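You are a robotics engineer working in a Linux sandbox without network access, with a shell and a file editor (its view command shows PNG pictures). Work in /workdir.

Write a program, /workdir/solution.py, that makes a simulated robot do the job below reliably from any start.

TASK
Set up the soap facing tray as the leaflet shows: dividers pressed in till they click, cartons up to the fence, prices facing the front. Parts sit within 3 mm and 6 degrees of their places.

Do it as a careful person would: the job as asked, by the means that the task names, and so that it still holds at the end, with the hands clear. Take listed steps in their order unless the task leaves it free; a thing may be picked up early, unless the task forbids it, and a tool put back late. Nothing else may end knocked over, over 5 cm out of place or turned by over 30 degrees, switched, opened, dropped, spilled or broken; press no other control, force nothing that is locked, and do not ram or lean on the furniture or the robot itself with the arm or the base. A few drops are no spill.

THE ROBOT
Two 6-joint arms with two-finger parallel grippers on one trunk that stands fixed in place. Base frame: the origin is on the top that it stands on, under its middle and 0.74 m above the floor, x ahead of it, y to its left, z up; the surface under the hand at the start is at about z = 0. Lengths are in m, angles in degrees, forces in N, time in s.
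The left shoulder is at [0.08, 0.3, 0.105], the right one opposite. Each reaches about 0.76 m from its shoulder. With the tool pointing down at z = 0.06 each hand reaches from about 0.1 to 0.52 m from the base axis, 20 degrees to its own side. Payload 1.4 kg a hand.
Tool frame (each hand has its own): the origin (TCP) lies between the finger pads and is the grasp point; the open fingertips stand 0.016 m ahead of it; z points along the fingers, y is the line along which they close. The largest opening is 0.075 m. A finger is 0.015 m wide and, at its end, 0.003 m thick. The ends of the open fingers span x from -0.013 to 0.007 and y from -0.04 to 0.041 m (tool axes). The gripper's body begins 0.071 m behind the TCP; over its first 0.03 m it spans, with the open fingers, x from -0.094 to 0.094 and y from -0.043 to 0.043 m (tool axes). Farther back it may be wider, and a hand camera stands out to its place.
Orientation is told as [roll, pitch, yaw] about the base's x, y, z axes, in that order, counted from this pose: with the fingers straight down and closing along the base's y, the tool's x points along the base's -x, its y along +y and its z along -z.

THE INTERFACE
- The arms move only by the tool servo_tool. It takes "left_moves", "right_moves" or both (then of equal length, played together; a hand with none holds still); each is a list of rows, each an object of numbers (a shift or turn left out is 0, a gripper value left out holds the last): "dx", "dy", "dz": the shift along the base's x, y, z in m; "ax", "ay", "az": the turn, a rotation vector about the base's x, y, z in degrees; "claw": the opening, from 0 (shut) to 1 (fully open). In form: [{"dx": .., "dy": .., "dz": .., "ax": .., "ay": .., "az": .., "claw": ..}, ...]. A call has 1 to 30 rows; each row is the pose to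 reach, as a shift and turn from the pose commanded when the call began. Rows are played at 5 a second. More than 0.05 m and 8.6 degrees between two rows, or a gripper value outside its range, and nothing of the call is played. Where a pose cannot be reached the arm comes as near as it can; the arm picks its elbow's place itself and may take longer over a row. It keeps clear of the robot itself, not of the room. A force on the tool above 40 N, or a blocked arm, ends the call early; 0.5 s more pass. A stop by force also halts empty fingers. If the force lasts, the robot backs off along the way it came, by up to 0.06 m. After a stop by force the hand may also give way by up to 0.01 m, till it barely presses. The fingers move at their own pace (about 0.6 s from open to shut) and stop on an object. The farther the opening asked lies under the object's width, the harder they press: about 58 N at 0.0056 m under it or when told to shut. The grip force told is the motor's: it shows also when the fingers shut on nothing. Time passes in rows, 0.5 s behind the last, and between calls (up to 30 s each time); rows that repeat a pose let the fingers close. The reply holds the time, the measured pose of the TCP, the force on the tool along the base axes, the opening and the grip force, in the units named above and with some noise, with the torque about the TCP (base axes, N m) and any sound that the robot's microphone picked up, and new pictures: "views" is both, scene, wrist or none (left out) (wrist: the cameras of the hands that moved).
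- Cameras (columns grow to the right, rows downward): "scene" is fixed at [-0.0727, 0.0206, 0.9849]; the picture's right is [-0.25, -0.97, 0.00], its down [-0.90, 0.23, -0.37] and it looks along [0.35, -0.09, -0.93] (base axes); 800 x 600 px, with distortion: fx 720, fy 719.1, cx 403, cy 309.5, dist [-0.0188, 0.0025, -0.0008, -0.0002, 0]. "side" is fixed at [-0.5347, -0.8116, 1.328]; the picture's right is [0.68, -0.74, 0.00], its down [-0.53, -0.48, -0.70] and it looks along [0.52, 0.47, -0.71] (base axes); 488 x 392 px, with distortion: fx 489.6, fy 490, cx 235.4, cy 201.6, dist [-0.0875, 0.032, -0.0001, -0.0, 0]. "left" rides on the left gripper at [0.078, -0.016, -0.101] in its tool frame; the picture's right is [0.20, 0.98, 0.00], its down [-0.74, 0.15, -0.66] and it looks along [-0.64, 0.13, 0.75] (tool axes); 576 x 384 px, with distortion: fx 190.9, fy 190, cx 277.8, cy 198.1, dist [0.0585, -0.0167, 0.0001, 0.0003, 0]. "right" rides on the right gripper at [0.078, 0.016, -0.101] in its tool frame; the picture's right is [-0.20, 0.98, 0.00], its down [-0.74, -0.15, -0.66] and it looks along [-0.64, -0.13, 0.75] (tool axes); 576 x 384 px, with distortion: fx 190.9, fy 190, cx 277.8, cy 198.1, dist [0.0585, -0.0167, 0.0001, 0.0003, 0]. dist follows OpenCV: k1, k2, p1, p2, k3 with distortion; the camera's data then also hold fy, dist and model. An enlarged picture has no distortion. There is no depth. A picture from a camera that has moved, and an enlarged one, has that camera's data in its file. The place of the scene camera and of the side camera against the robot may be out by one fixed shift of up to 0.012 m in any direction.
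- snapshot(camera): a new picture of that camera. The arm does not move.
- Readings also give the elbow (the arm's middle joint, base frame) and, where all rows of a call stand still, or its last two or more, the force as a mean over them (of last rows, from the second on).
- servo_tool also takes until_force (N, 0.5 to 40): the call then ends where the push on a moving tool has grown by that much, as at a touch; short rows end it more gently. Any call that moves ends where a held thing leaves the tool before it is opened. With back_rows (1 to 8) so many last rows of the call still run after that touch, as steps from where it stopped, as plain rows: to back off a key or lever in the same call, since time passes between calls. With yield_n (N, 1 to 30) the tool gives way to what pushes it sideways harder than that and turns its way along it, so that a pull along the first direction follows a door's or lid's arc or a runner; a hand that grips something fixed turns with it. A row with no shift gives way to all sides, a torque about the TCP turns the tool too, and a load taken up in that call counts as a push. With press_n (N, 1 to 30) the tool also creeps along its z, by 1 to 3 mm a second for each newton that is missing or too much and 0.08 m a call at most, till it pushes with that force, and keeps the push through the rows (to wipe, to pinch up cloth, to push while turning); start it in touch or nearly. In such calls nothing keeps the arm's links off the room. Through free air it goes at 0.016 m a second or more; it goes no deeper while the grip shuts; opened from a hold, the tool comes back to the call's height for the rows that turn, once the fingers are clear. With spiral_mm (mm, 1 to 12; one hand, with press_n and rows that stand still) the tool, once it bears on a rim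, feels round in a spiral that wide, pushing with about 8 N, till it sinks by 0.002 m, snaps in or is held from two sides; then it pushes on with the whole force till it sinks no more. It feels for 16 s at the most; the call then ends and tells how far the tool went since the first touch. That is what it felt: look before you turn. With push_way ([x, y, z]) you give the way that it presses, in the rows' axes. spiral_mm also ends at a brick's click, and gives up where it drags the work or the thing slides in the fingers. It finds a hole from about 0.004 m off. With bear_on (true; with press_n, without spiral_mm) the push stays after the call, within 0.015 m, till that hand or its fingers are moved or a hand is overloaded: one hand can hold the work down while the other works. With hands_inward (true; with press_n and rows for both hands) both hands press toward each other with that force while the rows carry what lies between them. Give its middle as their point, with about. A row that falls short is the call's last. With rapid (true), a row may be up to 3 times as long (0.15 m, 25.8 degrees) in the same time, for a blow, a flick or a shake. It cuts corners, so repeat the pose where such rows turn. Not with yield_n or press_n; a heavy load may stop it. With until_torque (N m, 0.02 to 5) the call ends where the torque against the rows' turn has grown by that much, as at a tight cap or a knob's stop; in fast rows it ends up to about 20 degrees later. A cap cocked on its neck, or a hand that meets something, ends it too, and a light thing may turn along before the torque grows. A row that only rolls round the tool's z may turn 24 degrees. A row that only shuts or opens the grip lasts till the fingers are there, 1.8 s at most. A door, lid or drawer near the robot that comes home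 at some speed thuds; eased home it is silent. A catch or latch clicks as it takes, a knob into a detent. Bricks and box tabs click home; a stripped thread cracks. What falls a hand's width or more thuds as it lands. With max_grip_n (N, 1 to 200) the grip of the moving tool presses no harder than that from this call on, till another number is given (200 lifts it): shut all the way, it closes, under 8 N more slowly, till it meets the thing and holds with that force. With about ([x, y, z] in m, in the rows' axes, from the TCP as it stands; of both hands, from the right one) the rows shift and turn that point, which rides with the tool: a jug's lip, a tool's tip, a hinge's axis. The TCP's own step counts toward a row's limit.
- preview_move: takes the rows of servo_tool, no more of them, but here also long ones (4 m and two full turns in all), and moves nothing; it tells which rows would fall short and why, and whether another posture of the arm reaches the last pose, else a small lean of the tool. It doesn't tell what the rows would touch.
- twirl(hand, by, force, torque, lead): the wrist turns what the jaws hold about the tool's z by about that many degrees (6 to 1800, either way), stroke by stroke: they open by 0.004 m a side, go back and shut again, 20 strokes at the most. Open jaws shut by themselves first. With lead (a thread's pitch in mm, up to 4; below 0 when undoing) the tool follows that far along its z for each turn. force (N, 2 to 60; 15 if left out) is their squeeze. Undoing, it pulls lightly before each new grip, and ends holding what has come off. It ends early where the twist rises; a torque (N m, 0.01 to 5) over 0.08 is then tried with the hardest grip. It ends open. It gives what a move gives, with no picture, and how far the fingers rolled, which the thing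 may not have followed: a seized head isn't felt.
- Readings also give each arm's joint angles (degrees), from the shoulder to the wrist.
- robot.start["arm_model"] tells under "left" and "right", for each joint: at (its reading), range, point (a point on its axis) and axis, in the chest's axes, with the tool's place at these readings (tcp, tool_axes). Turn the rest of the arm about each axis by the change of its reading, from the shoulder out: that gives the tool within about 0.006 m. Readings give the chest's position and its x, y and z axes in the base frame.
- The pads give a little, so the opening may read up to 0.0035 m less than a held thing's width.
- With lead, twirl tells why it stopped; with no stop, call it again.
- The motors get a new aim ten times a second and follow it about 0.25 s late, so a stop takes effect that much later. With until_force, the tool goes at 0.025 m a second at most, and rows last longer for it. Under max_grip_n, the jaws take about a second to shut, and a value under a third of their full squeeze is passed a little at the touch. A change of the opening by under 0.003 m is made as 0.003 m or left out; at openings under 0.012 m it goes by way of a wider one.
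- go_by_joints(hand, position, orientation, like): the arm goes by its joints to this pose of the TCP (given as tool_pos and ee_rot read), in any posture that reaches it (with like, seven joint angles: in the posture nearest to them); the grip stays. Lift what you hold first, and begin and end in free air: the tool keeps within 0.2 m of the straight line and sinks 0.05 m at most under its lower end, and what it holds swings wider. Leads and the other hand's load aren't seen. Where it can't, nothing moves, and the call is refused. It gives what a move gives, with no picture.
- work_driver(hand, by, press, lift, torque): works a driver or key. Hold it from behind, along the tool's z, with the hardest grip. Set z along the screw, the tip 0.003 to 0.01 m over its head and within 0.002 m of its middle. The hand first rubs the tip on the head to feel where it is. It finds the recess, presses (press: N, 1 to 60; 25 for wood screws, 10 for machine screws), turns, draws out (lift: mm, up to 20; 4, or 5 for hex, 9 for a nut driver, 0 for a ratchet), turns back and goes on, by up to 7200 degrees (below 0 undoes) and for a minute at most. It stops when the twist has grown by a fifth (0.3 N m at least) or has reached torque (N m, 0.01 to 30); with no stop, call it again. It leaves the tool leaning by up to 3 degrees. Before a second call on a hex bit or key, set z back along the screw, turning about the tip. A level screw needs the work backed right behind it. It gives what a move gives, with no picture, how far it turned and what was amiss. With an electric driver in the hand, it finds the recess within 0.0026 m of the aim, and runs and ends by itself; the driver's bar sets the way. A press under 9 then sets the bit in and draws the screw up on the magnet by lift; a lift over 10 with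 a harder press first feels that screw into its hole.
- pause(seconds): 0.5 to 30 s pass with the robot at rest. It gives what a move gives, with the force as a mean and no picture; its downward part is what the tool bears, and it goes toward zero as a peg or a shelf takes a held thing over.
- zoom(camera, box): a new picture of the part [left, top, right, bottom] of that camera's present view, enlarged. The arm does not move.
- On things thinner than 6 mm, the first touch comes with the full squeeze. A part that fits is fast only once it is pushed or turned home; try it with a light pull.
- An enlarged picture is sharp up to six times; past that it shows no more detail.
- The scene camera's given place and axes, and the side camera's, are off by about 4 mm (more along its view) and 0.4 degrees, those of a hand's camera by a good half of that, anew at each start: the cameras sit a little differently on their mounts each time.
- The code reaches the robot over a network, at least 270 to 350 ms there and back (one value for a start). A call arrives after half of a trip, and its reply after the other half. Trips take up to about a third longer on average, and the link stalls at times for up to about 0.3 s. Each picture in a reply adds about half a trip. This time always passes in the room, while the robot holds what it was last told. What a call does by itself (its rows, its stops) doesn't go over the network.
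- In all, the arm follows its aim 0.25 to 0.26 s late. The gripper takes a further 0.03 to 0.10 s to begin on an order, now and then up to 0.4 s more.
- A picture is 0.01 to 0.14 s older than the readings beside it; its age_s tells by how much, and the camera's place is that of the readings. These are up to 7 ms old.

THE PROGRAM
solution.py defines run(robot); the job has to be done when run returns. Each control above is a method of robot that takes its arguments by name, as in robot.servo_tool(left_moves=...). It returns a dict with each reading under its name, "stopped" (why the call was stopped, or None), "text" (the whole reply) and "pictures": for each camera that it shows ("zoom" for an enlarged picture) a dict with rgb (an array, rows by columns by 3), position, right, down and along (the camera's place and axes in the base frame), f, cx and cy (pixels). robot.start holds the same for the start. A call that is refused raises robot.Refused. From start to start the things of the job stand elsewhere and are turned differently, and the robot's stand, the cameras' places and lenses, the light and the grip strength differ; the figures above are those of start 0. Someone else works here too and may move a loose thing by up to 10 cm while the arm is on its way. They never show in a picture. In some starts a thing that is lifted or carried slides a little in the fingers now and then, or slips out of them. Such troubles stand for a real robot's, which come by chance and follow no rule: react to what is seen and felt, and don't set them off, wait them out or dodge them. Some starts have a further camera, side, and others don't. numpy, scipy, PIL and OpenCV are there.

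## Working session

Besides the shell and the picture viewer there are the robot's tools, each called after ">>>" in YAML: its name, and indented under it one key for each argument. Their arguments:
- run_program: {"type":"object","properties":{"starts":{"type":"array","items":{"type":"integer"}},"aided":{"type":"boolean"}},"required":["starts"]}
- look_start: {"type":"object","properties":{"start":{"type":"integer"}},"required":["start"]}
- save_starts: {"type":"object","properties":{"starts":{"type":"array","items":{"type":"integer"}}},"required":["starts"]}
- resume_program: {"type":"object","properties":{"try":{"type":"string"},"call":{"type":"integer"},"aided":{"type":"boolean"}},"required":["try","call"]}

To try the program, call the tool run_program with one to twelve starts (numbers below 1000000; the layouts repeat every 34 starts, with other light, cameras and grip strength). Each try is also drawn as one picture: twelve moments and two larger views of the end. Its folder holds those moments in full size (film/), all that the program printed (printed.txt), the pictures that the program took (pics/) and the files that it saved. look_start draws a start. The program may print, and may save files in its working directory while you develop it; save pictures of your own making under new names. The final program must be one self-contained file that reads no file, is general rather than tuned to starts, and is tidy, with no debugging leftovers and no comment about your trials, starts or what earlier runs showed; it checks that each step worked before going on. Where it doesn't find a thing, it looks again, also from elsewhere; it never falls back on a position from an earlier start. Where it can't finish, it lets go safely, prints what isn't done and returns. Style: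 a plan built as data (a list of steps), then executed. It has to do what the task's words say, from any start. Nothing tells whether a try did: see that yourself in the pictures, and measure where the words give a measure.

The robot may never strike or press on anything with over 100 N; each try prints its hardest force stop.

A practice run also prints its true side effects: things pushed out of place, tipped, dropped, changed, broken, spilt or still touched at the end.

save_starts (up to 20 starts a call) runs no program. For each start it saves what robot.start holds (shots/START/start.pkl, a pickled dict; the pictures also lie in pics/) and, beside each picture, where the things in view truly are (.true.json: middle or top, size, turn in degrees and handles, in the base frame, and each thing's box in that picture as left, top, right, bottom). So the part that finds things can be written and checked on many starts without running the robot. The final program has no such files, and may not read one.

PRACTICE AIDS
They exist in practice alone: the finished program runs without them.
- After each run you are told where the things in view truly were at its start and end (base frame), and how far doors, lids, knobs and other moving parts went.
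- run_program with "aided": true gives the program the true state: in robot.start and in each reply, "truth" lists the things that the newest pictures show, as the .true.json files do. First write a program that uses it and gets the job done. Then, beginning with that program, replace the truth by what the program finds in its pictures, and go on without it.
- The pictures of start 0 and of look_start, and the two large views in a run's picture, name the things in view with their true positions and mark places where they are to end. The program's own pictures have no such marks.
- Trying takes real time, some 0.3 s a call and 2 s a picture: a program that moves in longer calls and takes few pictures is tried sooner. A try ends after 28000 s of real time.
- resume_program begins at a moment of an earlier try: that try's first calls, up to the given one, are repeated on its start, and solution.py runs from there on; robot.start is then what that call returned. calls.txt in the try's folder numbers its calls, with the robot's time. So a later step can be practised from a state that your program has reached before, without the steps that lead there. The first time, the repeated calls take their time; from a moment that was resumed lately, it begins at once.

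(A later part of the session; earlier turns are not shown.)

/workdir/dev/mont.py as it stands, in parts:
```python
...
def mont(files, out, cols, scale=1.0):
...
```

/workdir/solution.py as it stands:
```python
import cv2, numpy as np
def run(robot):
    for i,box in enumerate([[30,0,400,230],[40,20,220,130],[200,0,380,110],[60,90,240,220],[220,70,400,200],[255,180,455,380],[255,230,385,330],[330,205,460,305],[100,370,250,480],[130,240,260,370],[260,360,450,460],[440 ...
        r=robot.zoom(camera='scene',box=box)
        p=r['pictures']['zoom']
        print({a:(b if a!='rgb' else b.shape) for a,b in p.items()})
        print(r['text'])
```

View /workdir/v/a.png

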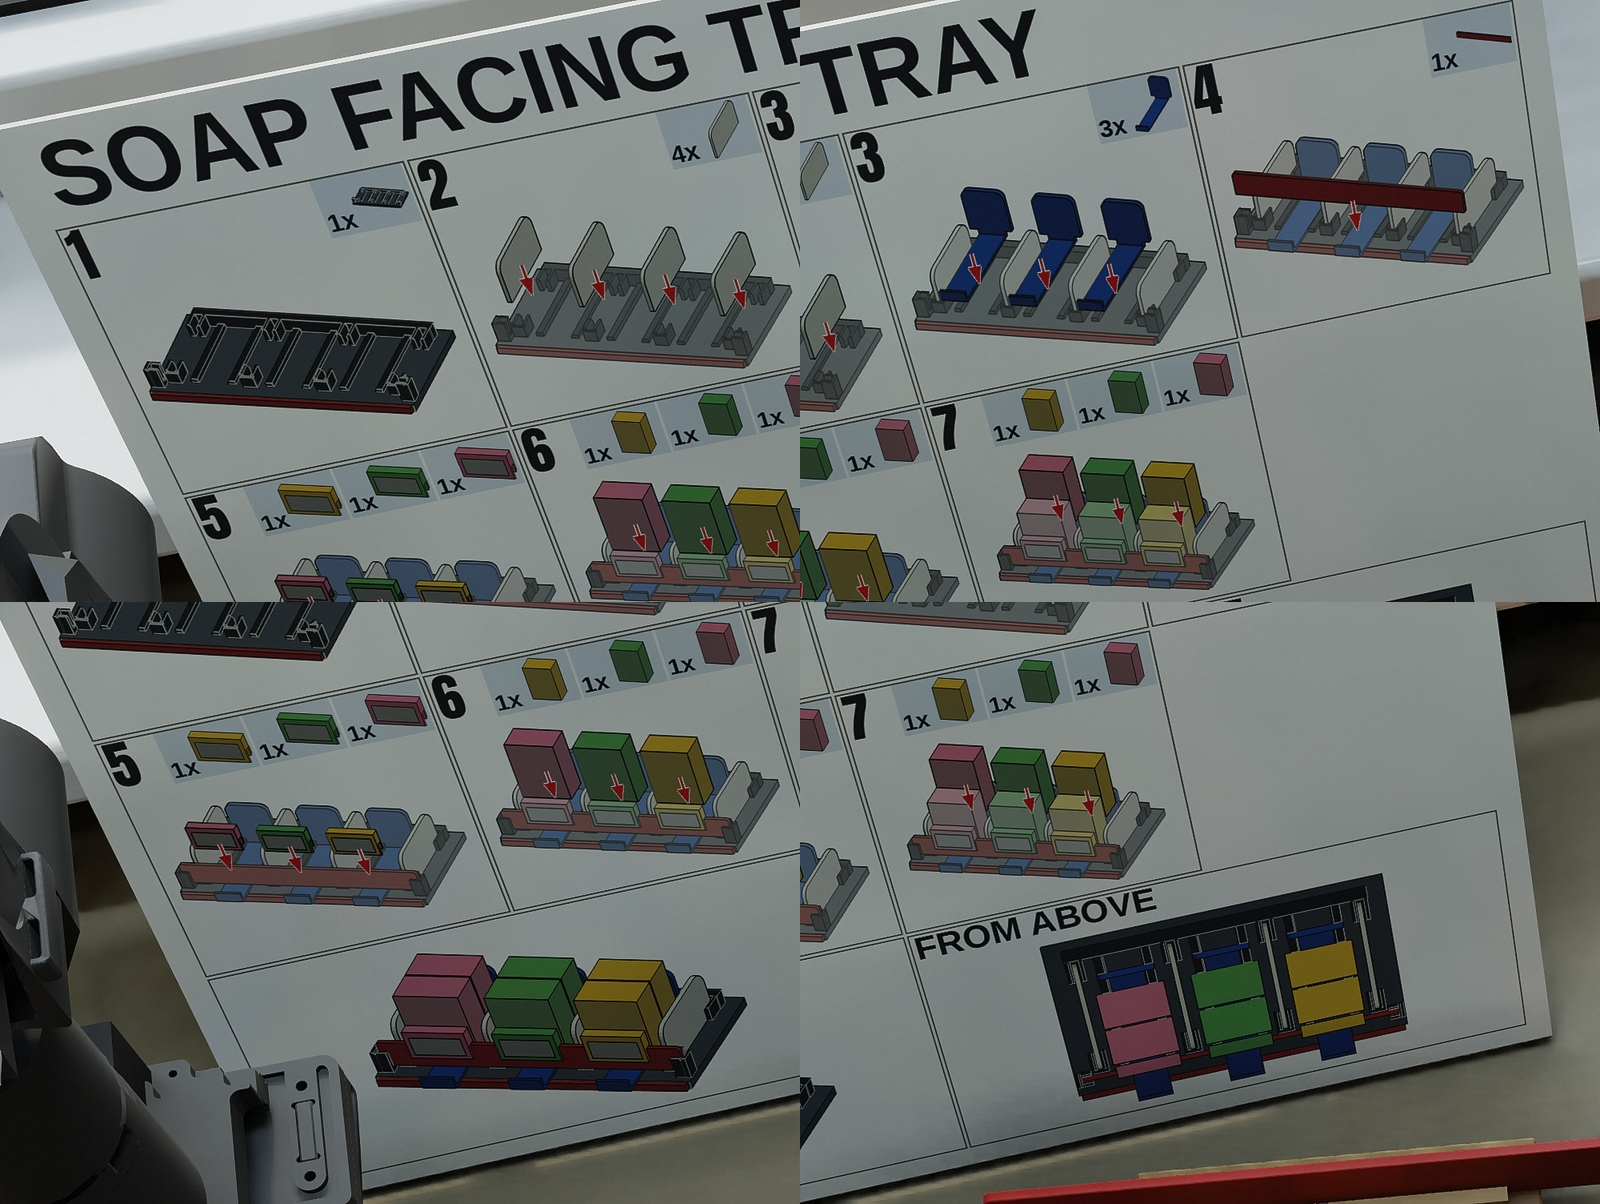

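View /workdir/v/b.png

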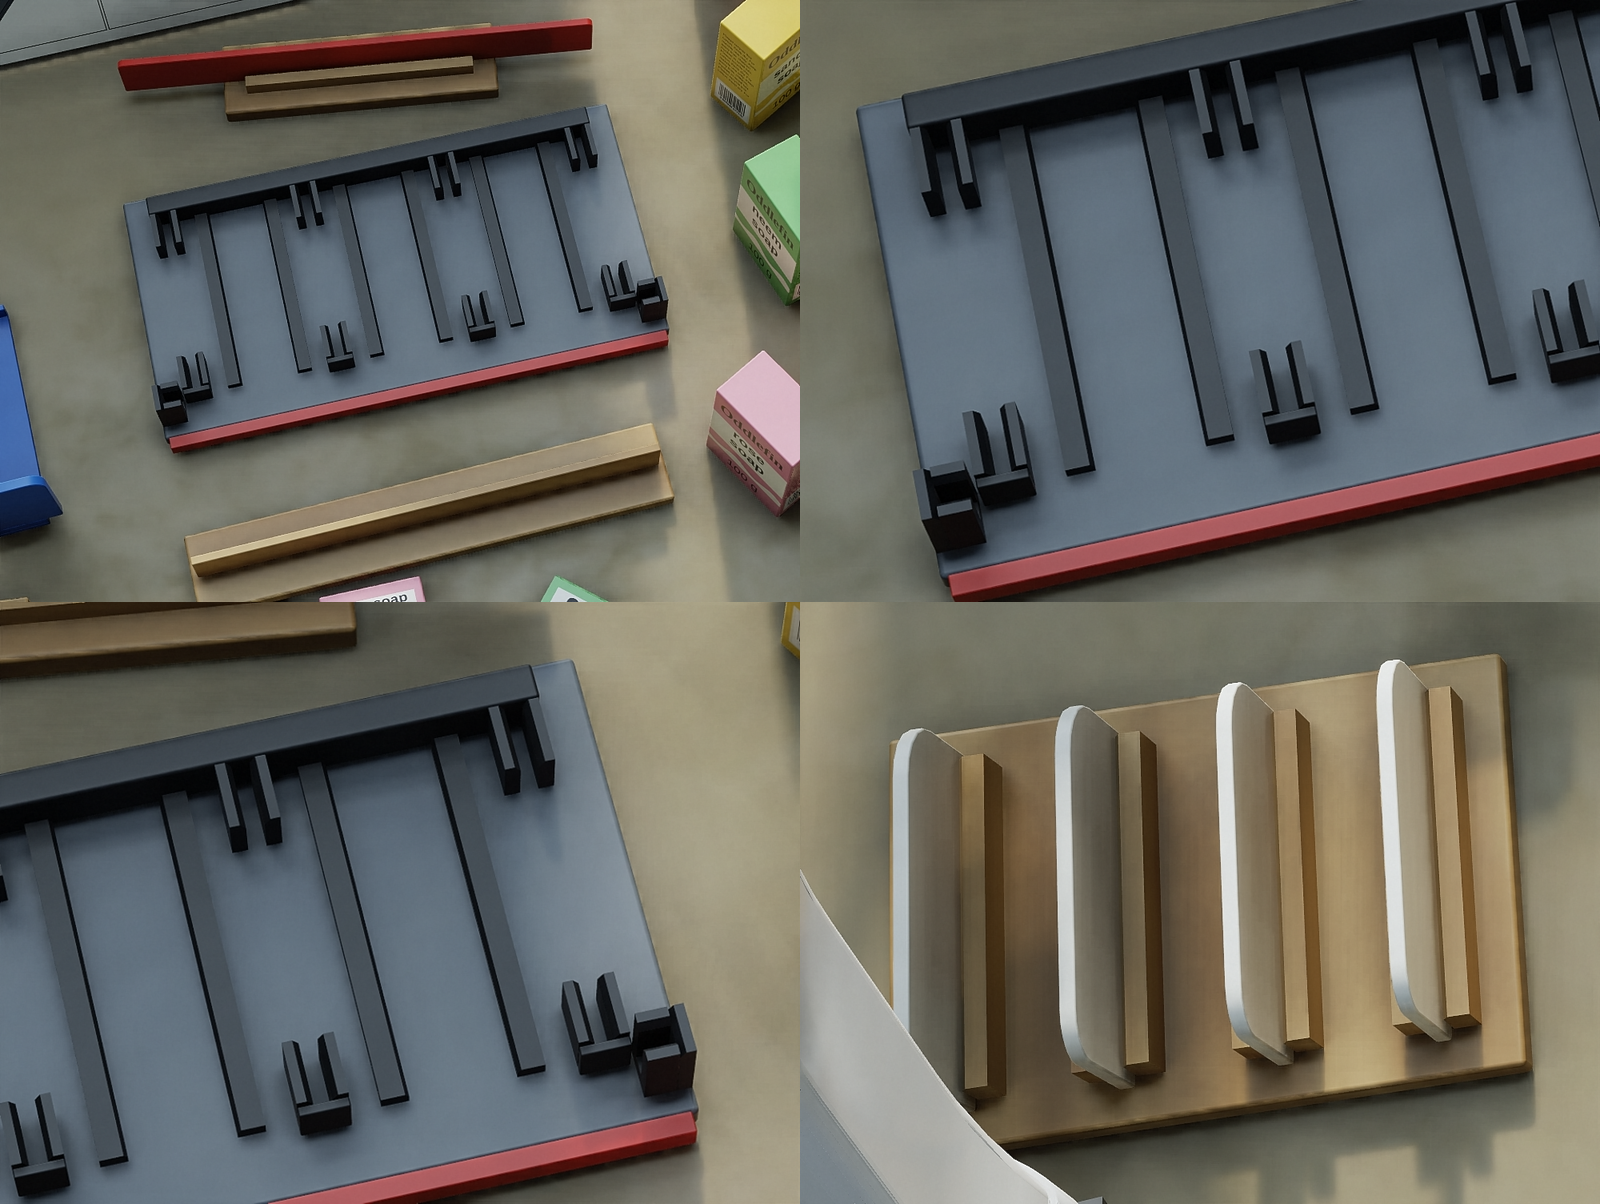

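View /workdir/v/c.png

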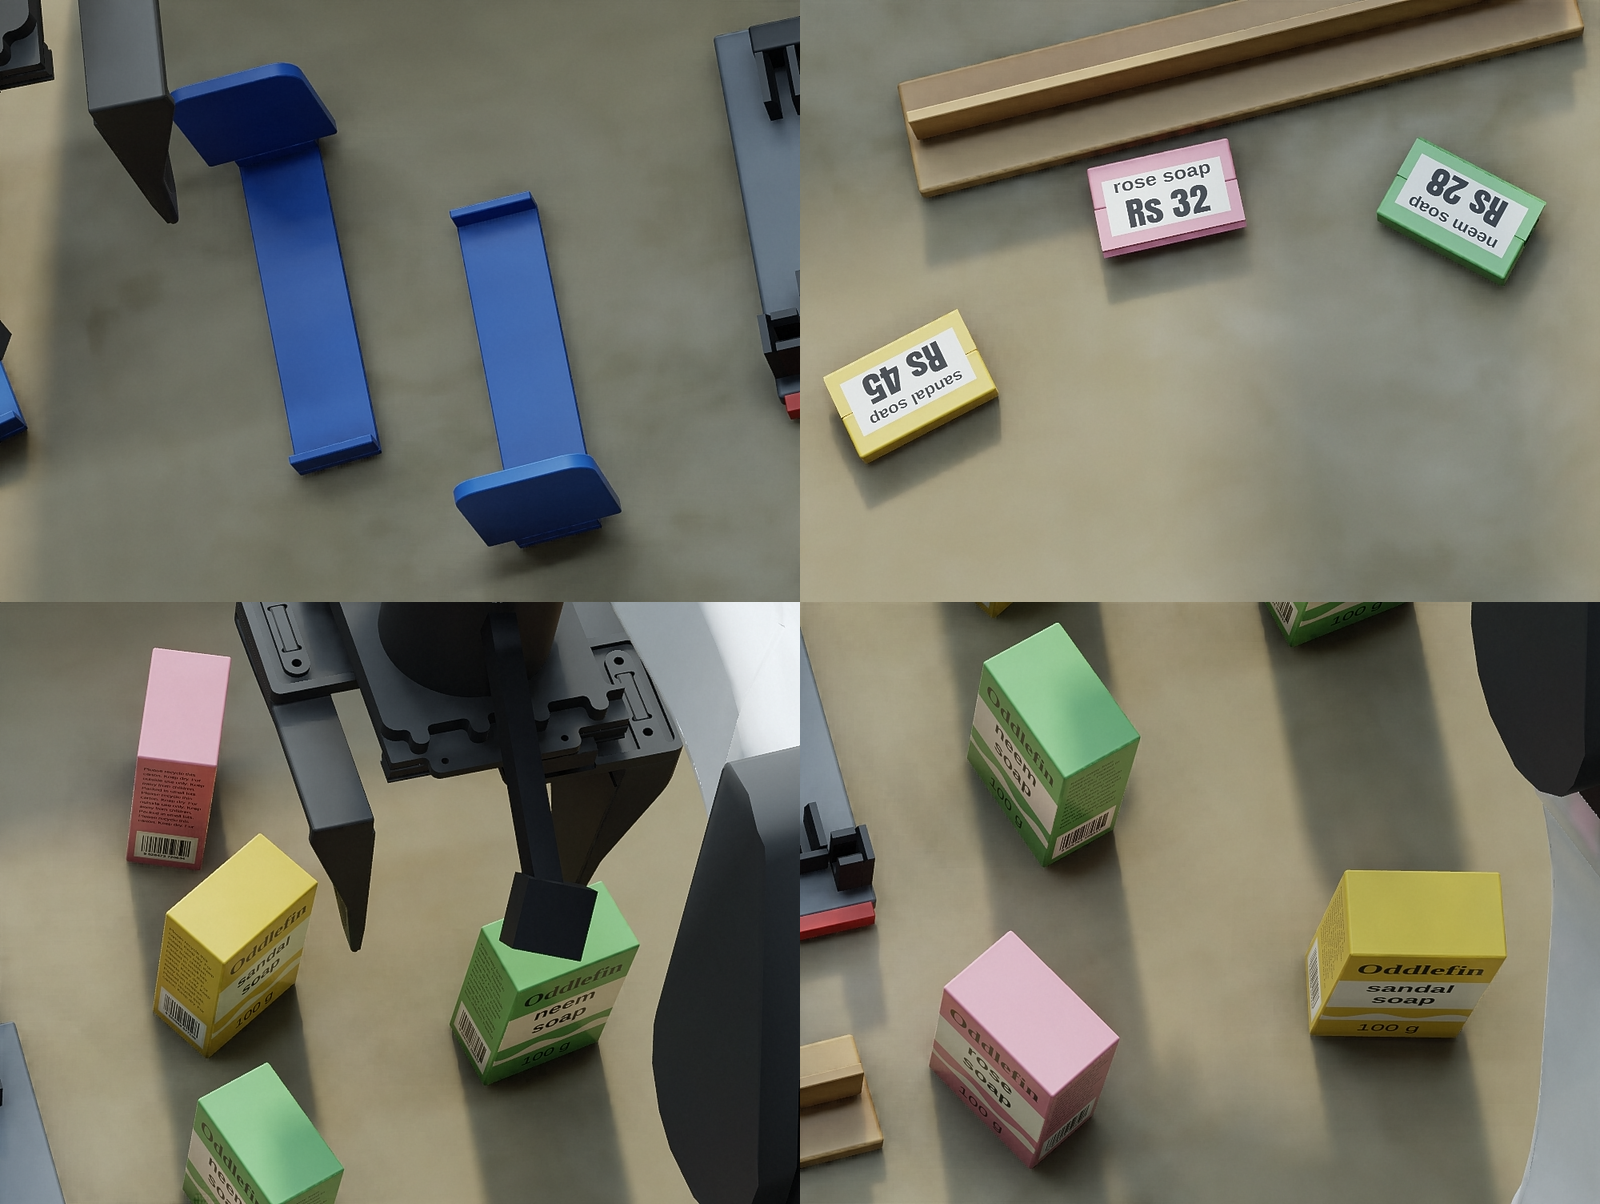

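```bash
cd /workdir; cat > dev/truth.py <<'E'
import json,glob,pickle,numpy as np
def truth(s):
    T=[]
    for f in sorted(glob.glob(f'/workdir/shots/{s}/pics/*.true.json')):
        for t in json.load(open(f))['things']:
            if not any(u['name']==t['name'] and u['centre']==t['centre'] for u in T): T.append(t)
    return T
def start(s): return pickle.load(open(f'/workdir/shots/{s}/start.pkl','rb'))
E
python3 - <<'E'
import sys; sys.path.insert(0,'dev')
from truth import *
from collections import defaultdict
D=defaultdict(list)
for s in range(34):
    T=truth(s); st=start(s); p=st['pictures']['scene']
    b=[t for t in T if 'base' in t['name']]
    print(s,len(T),list(st['pictures']),p['position'],p['f'],p['rgb'].shape, b[0]['centre'] if b else None, b[0]['yaw'] if b else None, st['pictures']['left']['f'], st['pictures']['left']['rgb'].shape)
    for t in T: D[t['name']].append(t['centre']+[t['yaw']]+t['size'])
for k,v in D.items():
    v=np.array(v); print(k,len(v),v.min(0),v.max(0))
E
```

```text
0 16 ['scene', 'right', 'left', 'side'] [-0.0727  0.0206  0.9849] 720.0 (600, 800, 3) [0.383, -0.022, 0.016] -91.0 190.9 (384, 576, 3)
1 16 ['scene', 'right', 'left', 'side'] [0.348  0.0084 1.0939] 513.8 (600, 800, 3) [0.389, -0.033, 0.016] -86.0 190.9 (384, 576, 3)
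2 16 ['scene', 'right', 'left', 'side'] [ 0.2725 -0.0019  1.1156] 610.5 (600, 800, 3) [0.366, 0.085, 0.016] -91.0 190.9 (384, 576, 3)
3 16 ['scene', 'right', 'left', 'side'] [0.022  0.0022 1.0605] 669.7 (600, 800, 3) [0.393, -0.018, 0.016] -94.0 190.9 (384, 576, 3)
4 16 ['scene', 'right', 'left', 'side'] [ 0.2697 -0.0216  1.0454] 776.5 (600, 800, 3) [0.392, -0.012, 0.016] -91.0 190.9 (384, 576, 3)
5 16 ['scene', 'right', 'left', 'side'] [ 0.6017 -0.0695  1.0749] 692.1 (600, 800, 3) [0.378, 0.086, 0.016] -86.0 190.9 (384, 576, 3)
6 16 ['scene', 'right', 'left', 'side'] [0.1902 0.0479 1.0187] 681.4 (600, 800, 3) [0.383, 0.107, 0.016] -88.0 190.9 (384, 576, 3)
7 16 ['scene', 'right', 'left', 'side'] [-0.0335 -0.268   1.4109] 747.8 (600, 800, 3) [0.372, -0.204, 0.016] 83.0 190.9 (384, 576, 3)
8 16 ['scene', 'right', 'left', 'side'] [ 0.1062 -0.0338  1.0844] 602.9 (600, 800, 3) [0.398, 0.082, 0.016] -89.0 190.9 (384, 576, 3)
9 16 ['scene', 'right', 'left', 'side'] [ 0.4347 -0.0817  1.0829] 495.7 (600, 800, 3) [0.389, -0.015, 0.016] -95.0 190.9 (384, 576, 3)
10 16 ['scene', 'right', 'left', 'side'] [-0.1007 -0.0562  1.0329] 722.0 (600, 800, 3) [0.378, -0.028, 0.016] -90.0 190.9 (384, 576, 3)
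11 16 ['scene', 'right', 'left', 'side'] [0.025  0.5188 1.3042] 805.0 (600, 800, 3) [0.396, 0.108, 0.016] -92.0 190.9 (384, 576, 3)
12 16 ['scene', 'right', 'left', 'side'] [-0.0085  0.1114  1.0154] 690.6 (600, 800, 3) [0.386, 0.009, 0.016] -94.0 190.9 (384, 576, 3)
13 16 ['scene', 'right', 'left', 'side'] [ 6.4300e-02 -1.0000e-03  1.0392e+00] 748.6 (600, 800, 3) [0.387, -0.028, 0.016] -91.0 190.9 (384, 576, 3)
14 16 ['scene', 'right', 'left', 'side'] [ 0.037  -0.05    0.9964] 747.5 (600, 800, 3) [0.392, 0.016, 0.016] -92.0 190.9 (384, 576, 3)
15 16 ['scene', 'right', 'left', 'side'] [ 0.0713 -0.0477  1.0049] 629.2 (600, 800, 3) [0.378, -0.001, 0.016] -91.0 190.9 (384, 576, 3)
16 16 ['scene', 'right', 'left', 'side'] [ 0.085  -0.2033  0.9991] 622.7 (600, 800, 3) [0.365, 0.083, 0.016] -88.0 190.9 (384, 576, 3)
17 16 ['scene', 'right', 'left', 'side'] [ 0.1056 -0.0068  1.059 ] 696.4 (600, 800, 3) [0.365, 0.014, 0.016] -93.0 190.9 (384, 576, 3)
18 16 ['scene', 'right', 'left', 'side'] [-0.0622 -0.0321  1.0255] 617.2 (600, 800, 3) [0.37, -0.006, 0.016] -90.0 190.9 (384, 576, 3)
19 16 ['scene', 'right', 'left', 'side'] [ 0.06   -0.0324  1.0761] 578.1 (600, 800, 3) [0.374, -0.013, 0.016] -97.0 190.9 (384, 576, 3)
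20 16 ['scene', 'right', 'left', 'side'] [0.0629 0.0257 1.1026] 540.0 (600, 800, 3) [0.37, -0.043, 0.016] -93.0 190.9 (384, 576, 3)
21 16 ['scene', 'right', 'left', 'side'] [-0.0448 -0.1729  0.9962] 588.5 (600, 800, 3) [0.383, -0.006, 0.016] -88.0 190.9 (384, 576, 3)
22 16 ['scene', 'right', 'left', 'side'] [ 0.0734 -0.2127  1.0149] 576.9 (600, 800, 3) [0.383, 0.085, 0.016] -95.0 190.9 (384, 576, 3)
23 16 ['scene', 'right', 'left', 'side'] [ 0.2762 -0.216   1.0359] 605.9 (600, 800, 3) [0.366, 0.092, 0.016] -90.0 190.9 (384, 576, 3)
24 16 ['scene', 'right', 'left', 'side'] [0.0222 0.084  0.9951] 781.1 (600, 800, 3) [0.388, 0.0, 0.016] -91.0 190.9 (384, 576, 3)
25 16 ['scene', 'right', 'left', 'side'] [0.0454 0.0507 1.0767] 690.4 (600, 800, 3) [0.387, -0.031, 0.016] -94.0 190.9 (384, 576, 3)
26 16 ['scene', 'right', 'left', 'side'] [-0.0826 -0.0276  1.0409] 711.5 (600, 800, 3) [0.369, -0.035, 0.016] -85.0 190.9 (384, 576, 3)
27 16 ['scene', 'right', 'left', 'side'] [ 0.0666 -0.0694  1.0573] 621.2 (600, 800, 3) [0.391, -0.021, 0.016] -92.0 190.9 (384, 576, 3)
28 16 ['scene', 'right', 'left', 'side'] [-0.0168 -0.1325  1.0454] 604.9 (600, 800, 3) [0.369, 0.078, 0.016] -90.0 190.9 (384, 576, 3)
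29 16 ['scene', 'right', 'left', 'side'] [-0.084  -0.0018  1.0311] 660.6 (600, 800, 3) [0.386, 0.006, 0.016] -85.0 190.9 (384, 576, 3)
30 16 ['scene', 'right', 'left', 'side'] [0.1428 0.0891 1.0476] 666.1 (600, 800, 3) [0.389, 0.098, 0.016] -87.0 190.9 (384, 576, 3)
31 16 ['scene', 'right', 'left', 'side'] [ 0.0806 -0.0279  1.0622] 616.2 (600, 800, 3) [0.375, -0.032, 0.016] -94.0 190.9 (384, 576, 3)
32 16 ['scene', 'right', 'left', 'side'] [ 0.4427 -0.1908  1.0339] 622.4 (600, 800, 3) [0.389, 0.128, 0.016] -89.0 190.9 (384, 576, 3)
33 16 ['scene', 'right', 'left', 'side'] [ 0.5262 -0.1111  1.0539] 656.7 (600, 800, 3) [0.381, 0.11, 0.016] -88.0 190.9 (384, 576, 3)
facing tray base 34 [ 3.65e-01 -2.04e-01  1.60e-02 -9.70e+01  2.50e-01  1.35e-01  3.20e-02] [3.98e-01 1.28e-01 1.60e-02 8.30e+01 2.50e-01 1.35e-01 3.20e-02]
pull sled 101 [ 1.16e-01 -2.80e-02  2.70e-02 -1.19e+02  4.20e-02  1.14e-01  5.40e-02] [6.44e-01 4.88e-01 2.70e-02 1.77e+02 4.20e-02 1.14e-01 5.40e-02]
front fence 34 [ 4.79e-01 -1.87e-01  2.30e-02 -9.90e+01  2.40e-01  4.00e-03  2.50e-02] [ 5.11e-01  1.14e-01  2.30e-02 -8.10e+01  2.40e-01  4.00e-03  2.50e-02]
pink price ticket 34 [ 1.45e-01 -3.54e-01  5.00e-03 -1.71e+02  4.80e-02  1.00e-02  3.10e-02] [3.41e-01 3.23e-01 1.10e-02 1.64e+02 4.80e-02 1.00e-02 3.10e-02]
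pink soap carton 68 [ 1.61e-01 -3.88e-01  3.60e-02 -1.75e+02  5.00e-02  3.00e-02  7.20e-02] [ 5.86e-01 -1.50e-02  3.60e-02  1.72e+02  5.00e-02  3.00e-02  7.20e-02]
green price ticket 34 [ 1.53e-01 -3.01e-01  5.00e-03 -1.78e+02  4.80e-02  1.00e-02  3.10e-02] [5.45e-01 2.04e-01 1.10e-02 1.71e+02 4.80e-02 1.00e-02 3.10e-02]
green soap carton 68 [ 2.53e-01 -4.95e-01  3.60e-02 -1.66e+02  5.00e-02  3.00e-02  7.20e-02] [ 5.07e-01 -9.80e-02  3.60e-02  1.56e+02  5.00e-02  3.00e-02  7.20e-02]
yellow price ticket 34 [ 1.61e-01 -2.22e-01  5.00e-03 -1.75e+02  4.80e-02  1.00e-02  3.10e-02] [5.19e-01 3.45e-01 5.00e-03 1.71e+02 4.80e-02 1.00e-02 3.10e-02]
yellow soap carton 68 [ 1.45e-01 -4.72e-01  3.60e-02 -1.78e+02  5.00e-02  3.00e-02  7.20e-02] [ 5.99e-01 -9.20e-02  3.60e-02  1.76e+02  5.00e-02  3.00e-02  7.20e-02]
lane divider 69 [ 1.80e-01  7.20e-02  3.30e-02 -1.22e+02  4.00e-03  9.20e-02  4.60e-02] [ 3.12e-01  4.44e-01  3.30e-02 -6.80e+01  4.00e-03  9.20e-02  4.60e-02]
```

```bash
cd /workdir; cat > dev/ortho.py <<'E'
import cv2, numpy as np
def proj(p,P):
    P=np.asarray(P,float); d=P-np.asarray(p['position'])
    z=d@np.asarray(p['along']); x=d@np.asarray(p['right'])/z; y=d@np.asarray(p['down'])/z
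    if 'dist' in p:
        k1,k2,p1,p2,k3=p['dist']; r2=x*x+y*y; a=1+k1*r2+k2*r2*r2+k3*r2**3
        x,y=x*a+2*p1*x*y+p2*(r2+2*x*x), y*a+p1*(r2+2*y*y)+2*p2*x*y
    return np.stack([p['f']*x+p['cx'],p.get('fy',p['f'])*y+p['cy']],-1)
def ortho(p,x0,x1,y0,y1,z,res):
    xs=np.arange(x1,x0,-res); ys=np.arange(y1,y0,-res)
    X,Y=np.meshgrid(xs,ys,indexing='ij'); uv=proj(p,np.stack([X,Y,0*X+z],-1)).astype(np.float32)
    return cv2.remap(p['rgb'],uv[...,0],uv[...,1],cv2.INTER_LINEAR)
E
python3 - <<'E'
import sys; sys.path.insert(0,'dev')
from truth import *; from ortho import *; from mont import mont
ims=[]
for s in range(34):
    o=ortho(start(s)['pictures']['scene'],0.05,0.72,-0.55,0.55,0.01,0.00208)[...,::-1].copy()
    cv2.putText(o,str(s),(5,25),0,0.9,(0,0,255),2); ims.append(o)
mont(ims[:12],'v/a.png',3); mont(ims[12:24],'v/b.png',3); mont(ims[24:],'v/c.png',3)
E
```

```text
(no output)
```

View /workdir/v/a.png

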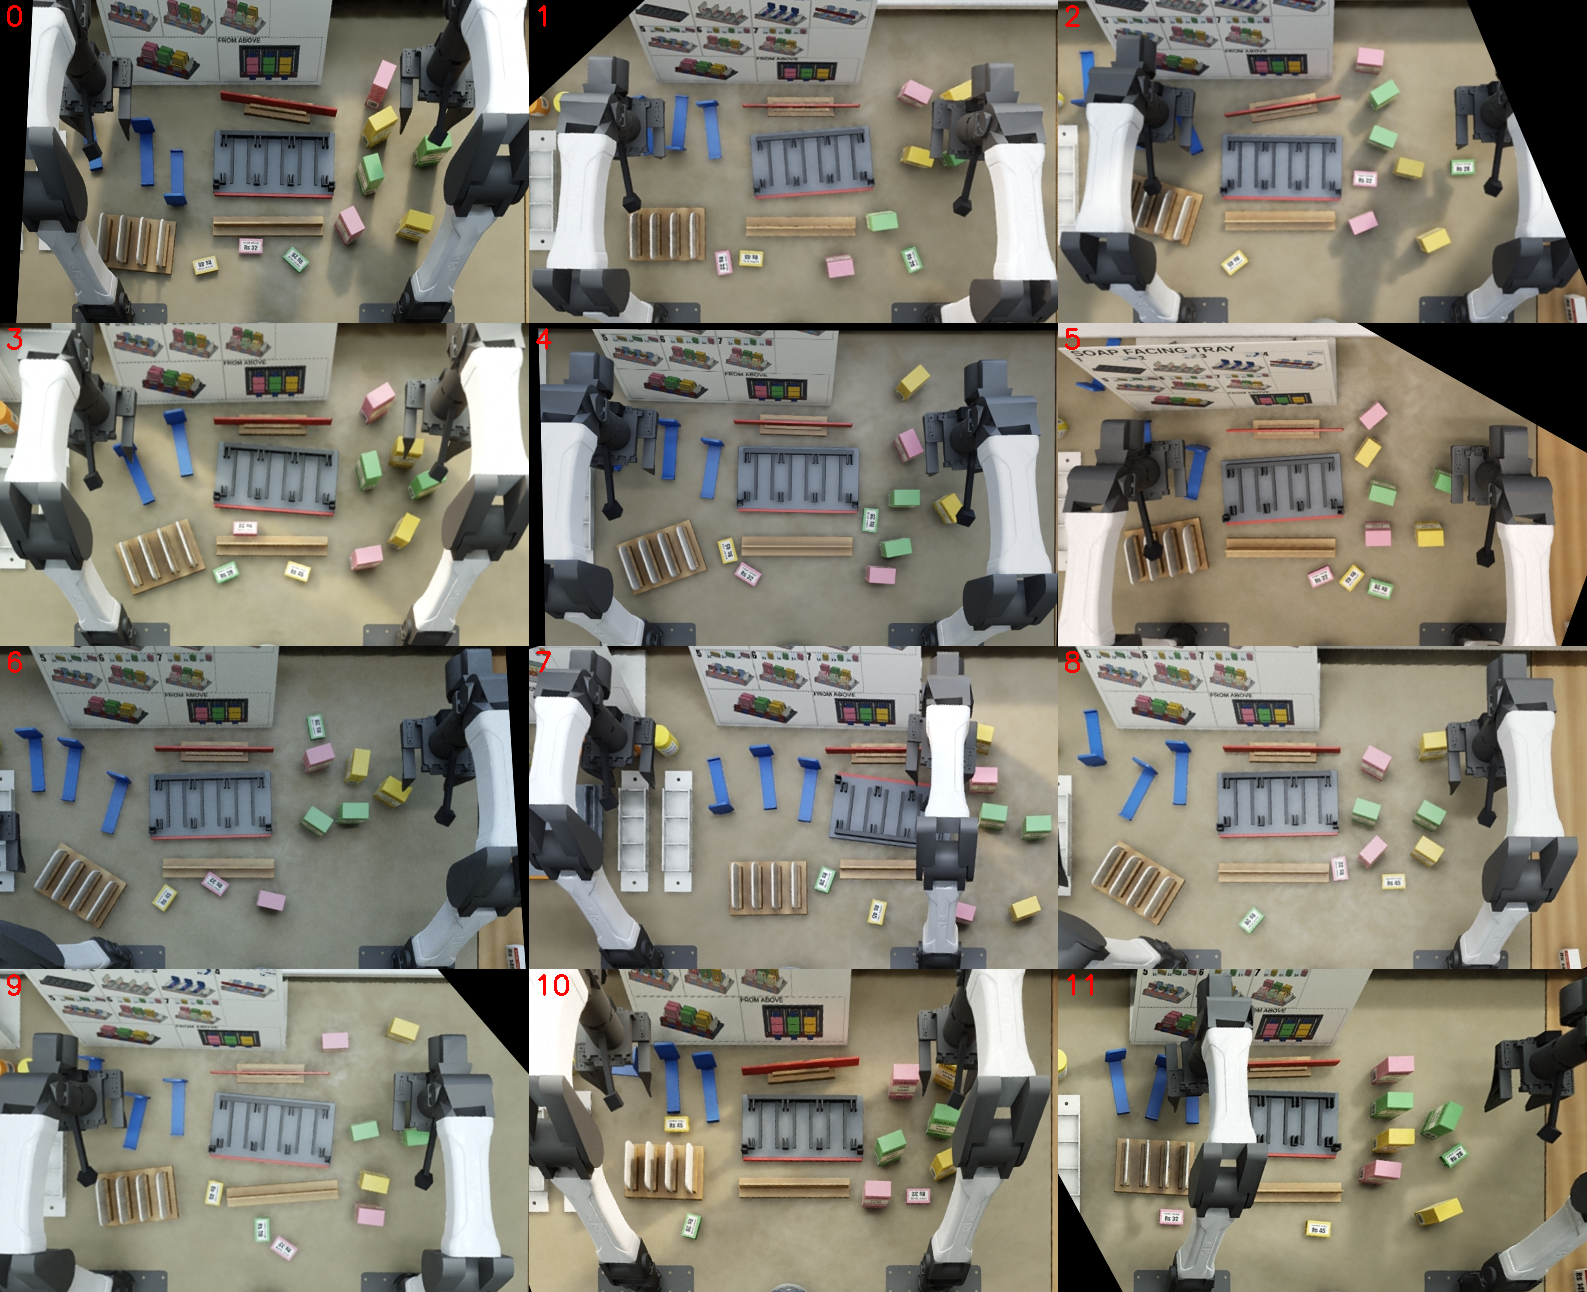

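View /workdir/v/b.png

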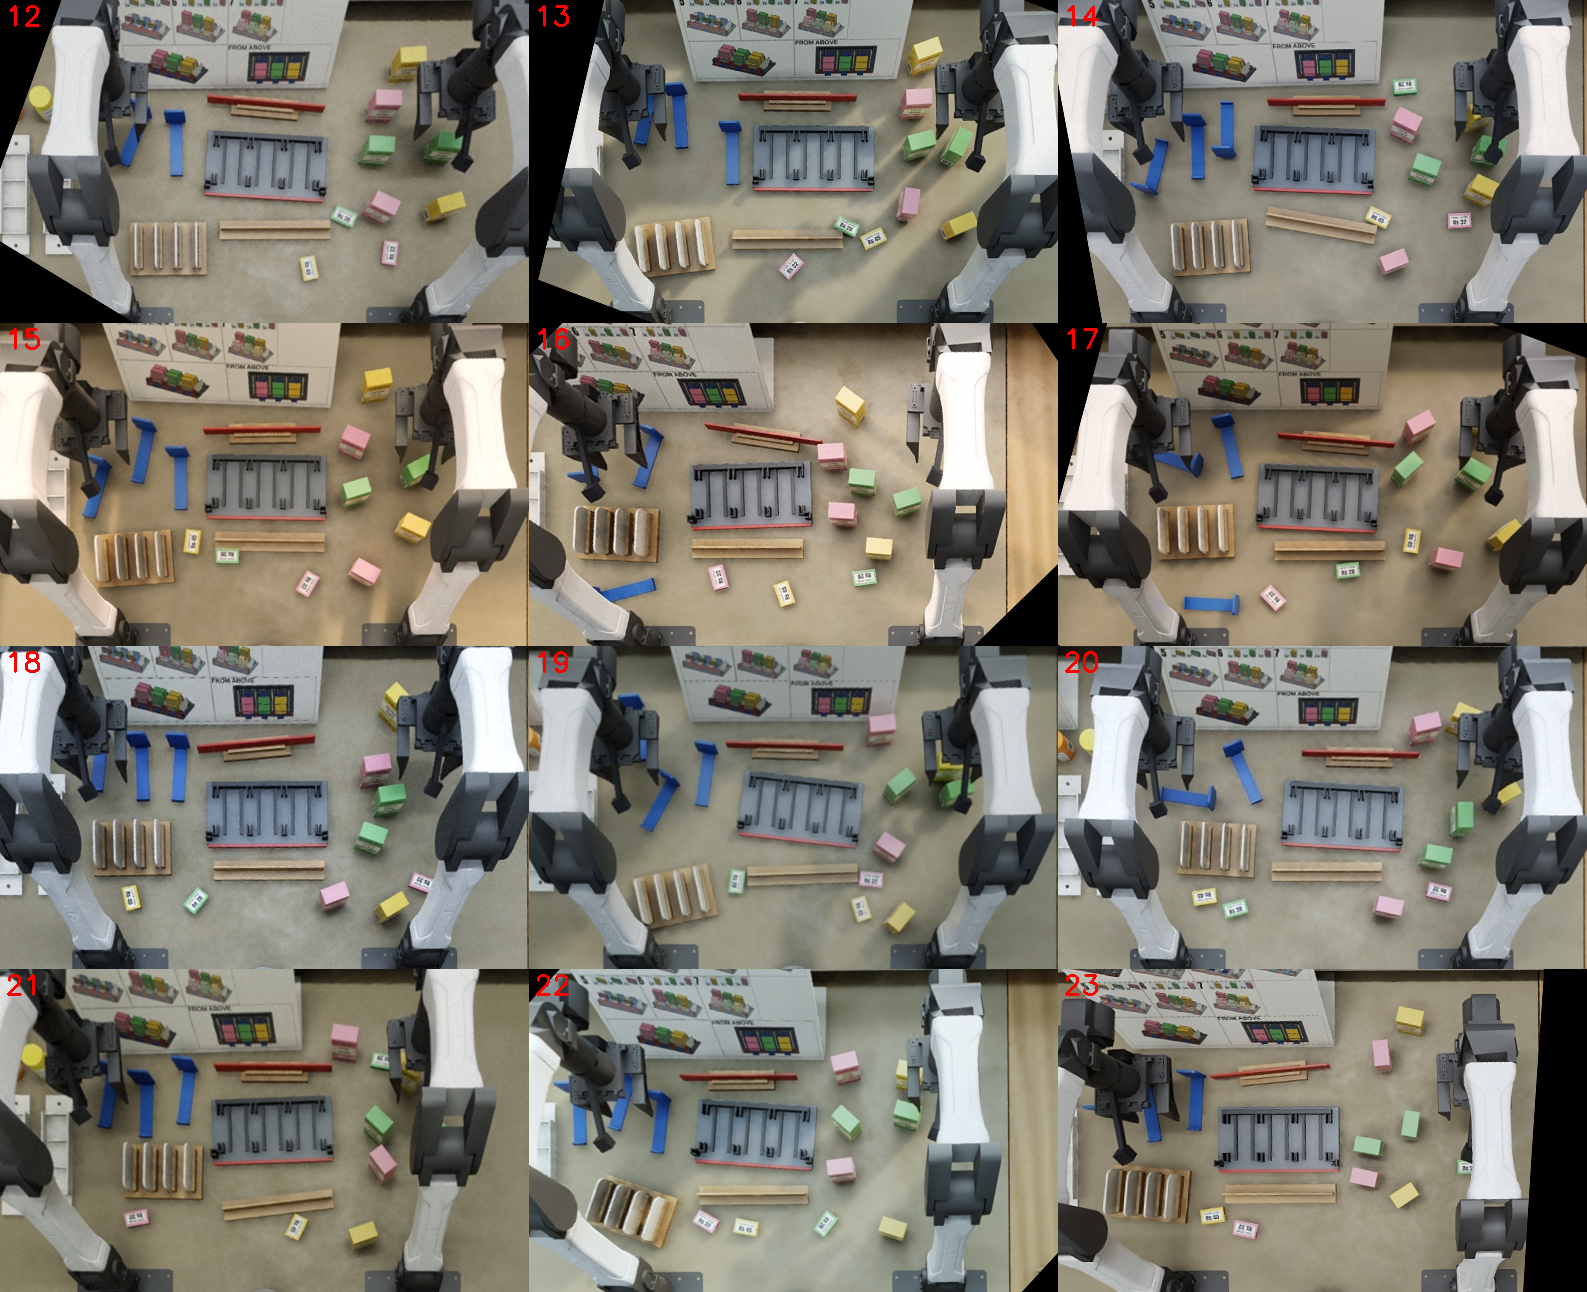

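View /workdir/v/c.png

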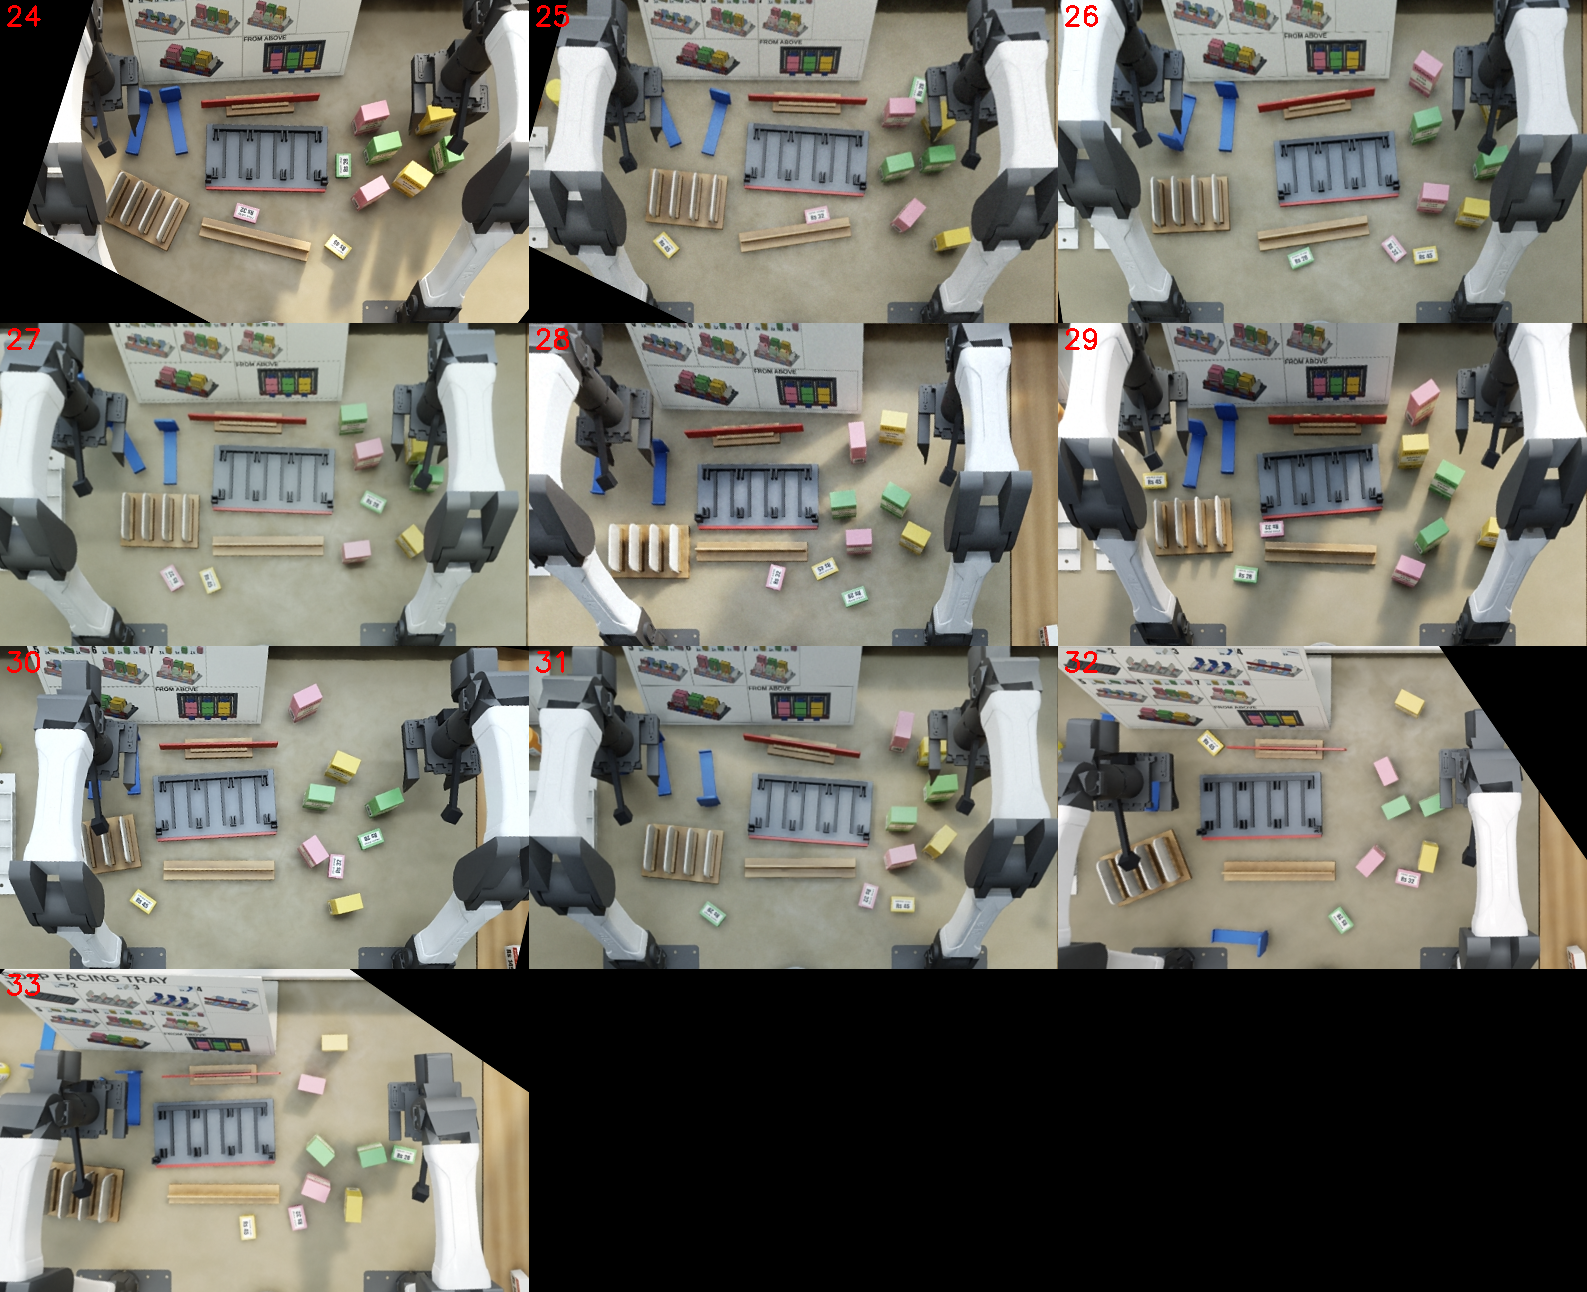

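```bash
cd /workdir; cat > dev/base0.py <<'E'
import numpy as np, cv2, pickle, os, time
from scipy.spatial.transform import Rotation as Rot
R0=np.diag([-1.,1,-1])
def rot(v): return cv2.Rodrigues(np.asarray(v,float))[0]
def rvec(R): return Rot.from_matrix(R).as_rotvec()
def rpy(a): return Rot.from_euler('xyz',a,degrees=True).as_matrix()@R0
class Bot:
    def __init__(s,robot):
        s.r=robot; s.last=robot.start; s.log=[]
    def pose(s,h): return np.array(s.last[h+'_tool_pos']),rpy(s.last[h+'_ee_rot'])
    def note(s,r,tag=None):
        if 'left_tool_pos' in r: s.last=r
        s.log.append({k:v for k,v in r.items() if k!='pictures'}|{'tag':tag,'pictures':{c:{a:b for a,b in p.items()} for c,p in r.get('pictures',{}).items()}})
        return r
    def move(s,h,p,R,claw=None,step=0.03,astep=7,hold=1,**kw):
        p0,Ra=s.pose(h); d=np.array(p)-p0; w=np.degrees(rvec(R@Ra.T))
        n=int(max(1,np.ceil(np.linalg.norm(d)/step),np.ceil(np.linalg.norm(w)/astep)))
        rows=[]
        for t in [i/n for i in range(1,n+1)]+[1]*hold:
            row=dict(zip(['dx','dy','dz','ax','ay','az'],map(float,np.r_[d*t,w*t])))
            if claw is not None: row['claw']=claw
            rows.append(row)
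        r=s.note(s.r.servo_tool(**{h+'_moves':rows[:30]},**kw),'move')
        p1,R1=s.pose(h)
        print(h,'err',np.round((p1-p)*1000,1),np.round(np.degrees(rvec(R1@R.T)),1),'F',r[h+'_contact_force'],r[h+'_joint angles'],r['stopped'],r['time_s'])
        return r
    def snap(s,c): return s.note(s.r.snapshot(camera=c),'snap')
    def zoom(s,c,box): return s.note(s.r.zoom(camera=c,box=[int(b) for b in box]),'zoom '+c)
    def save(s): pickle.dump(s.log,open('log.pkl','wb'))
E
cat dev/base0.py > solution.py; cat >> solution.py <<'E'
def run(robot):
    print(os.getcwd(), os.cpu_count(), os.path.exists('/workdir/dev/base0.py'))
    t=time.time(); a=np.random.rand(600,600); a@a; print('t',time.time()-t)
    b=Bot(robot); h='left'
    r=b.move(h,[0.39,0.25,0.17],rpy([0,0,0])); print(r['text']); print(r.keys())
    for p,o in [([0.38,0.0,0.16],[0,0,0]),([0.38,0.0,0.09],[0,0,0]),([0.33,0.07,0.07],[0,0,0]),([0.43,0.05,0.07],[0,0,0]),([0.40,0.03,0.08],[0,0,-80]),([0.34,0.04,0.07],[0,0,-80]),([0.35,0.04,0.09],[0,-40,0]),([0.46,-0.05,0.14],[0,-10,0])]:
        b.move(h,p,rpy(o)); b.move(h,p,rpy(o)); b.move(h,p,rpy(o))
        t=time.time(); r=b.snap(h); t1=time.time(); r=b.zoom(h,[140,20,428,236]); print('times',t1-t,time.time()-t1)
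    print(r['text']); print(r.keys()); print({a:(v if a!='rgb' else v.shape) for a,v in r['pictures']['zoom'].items()})
    b.save()
E
```

```text
(no output)
```

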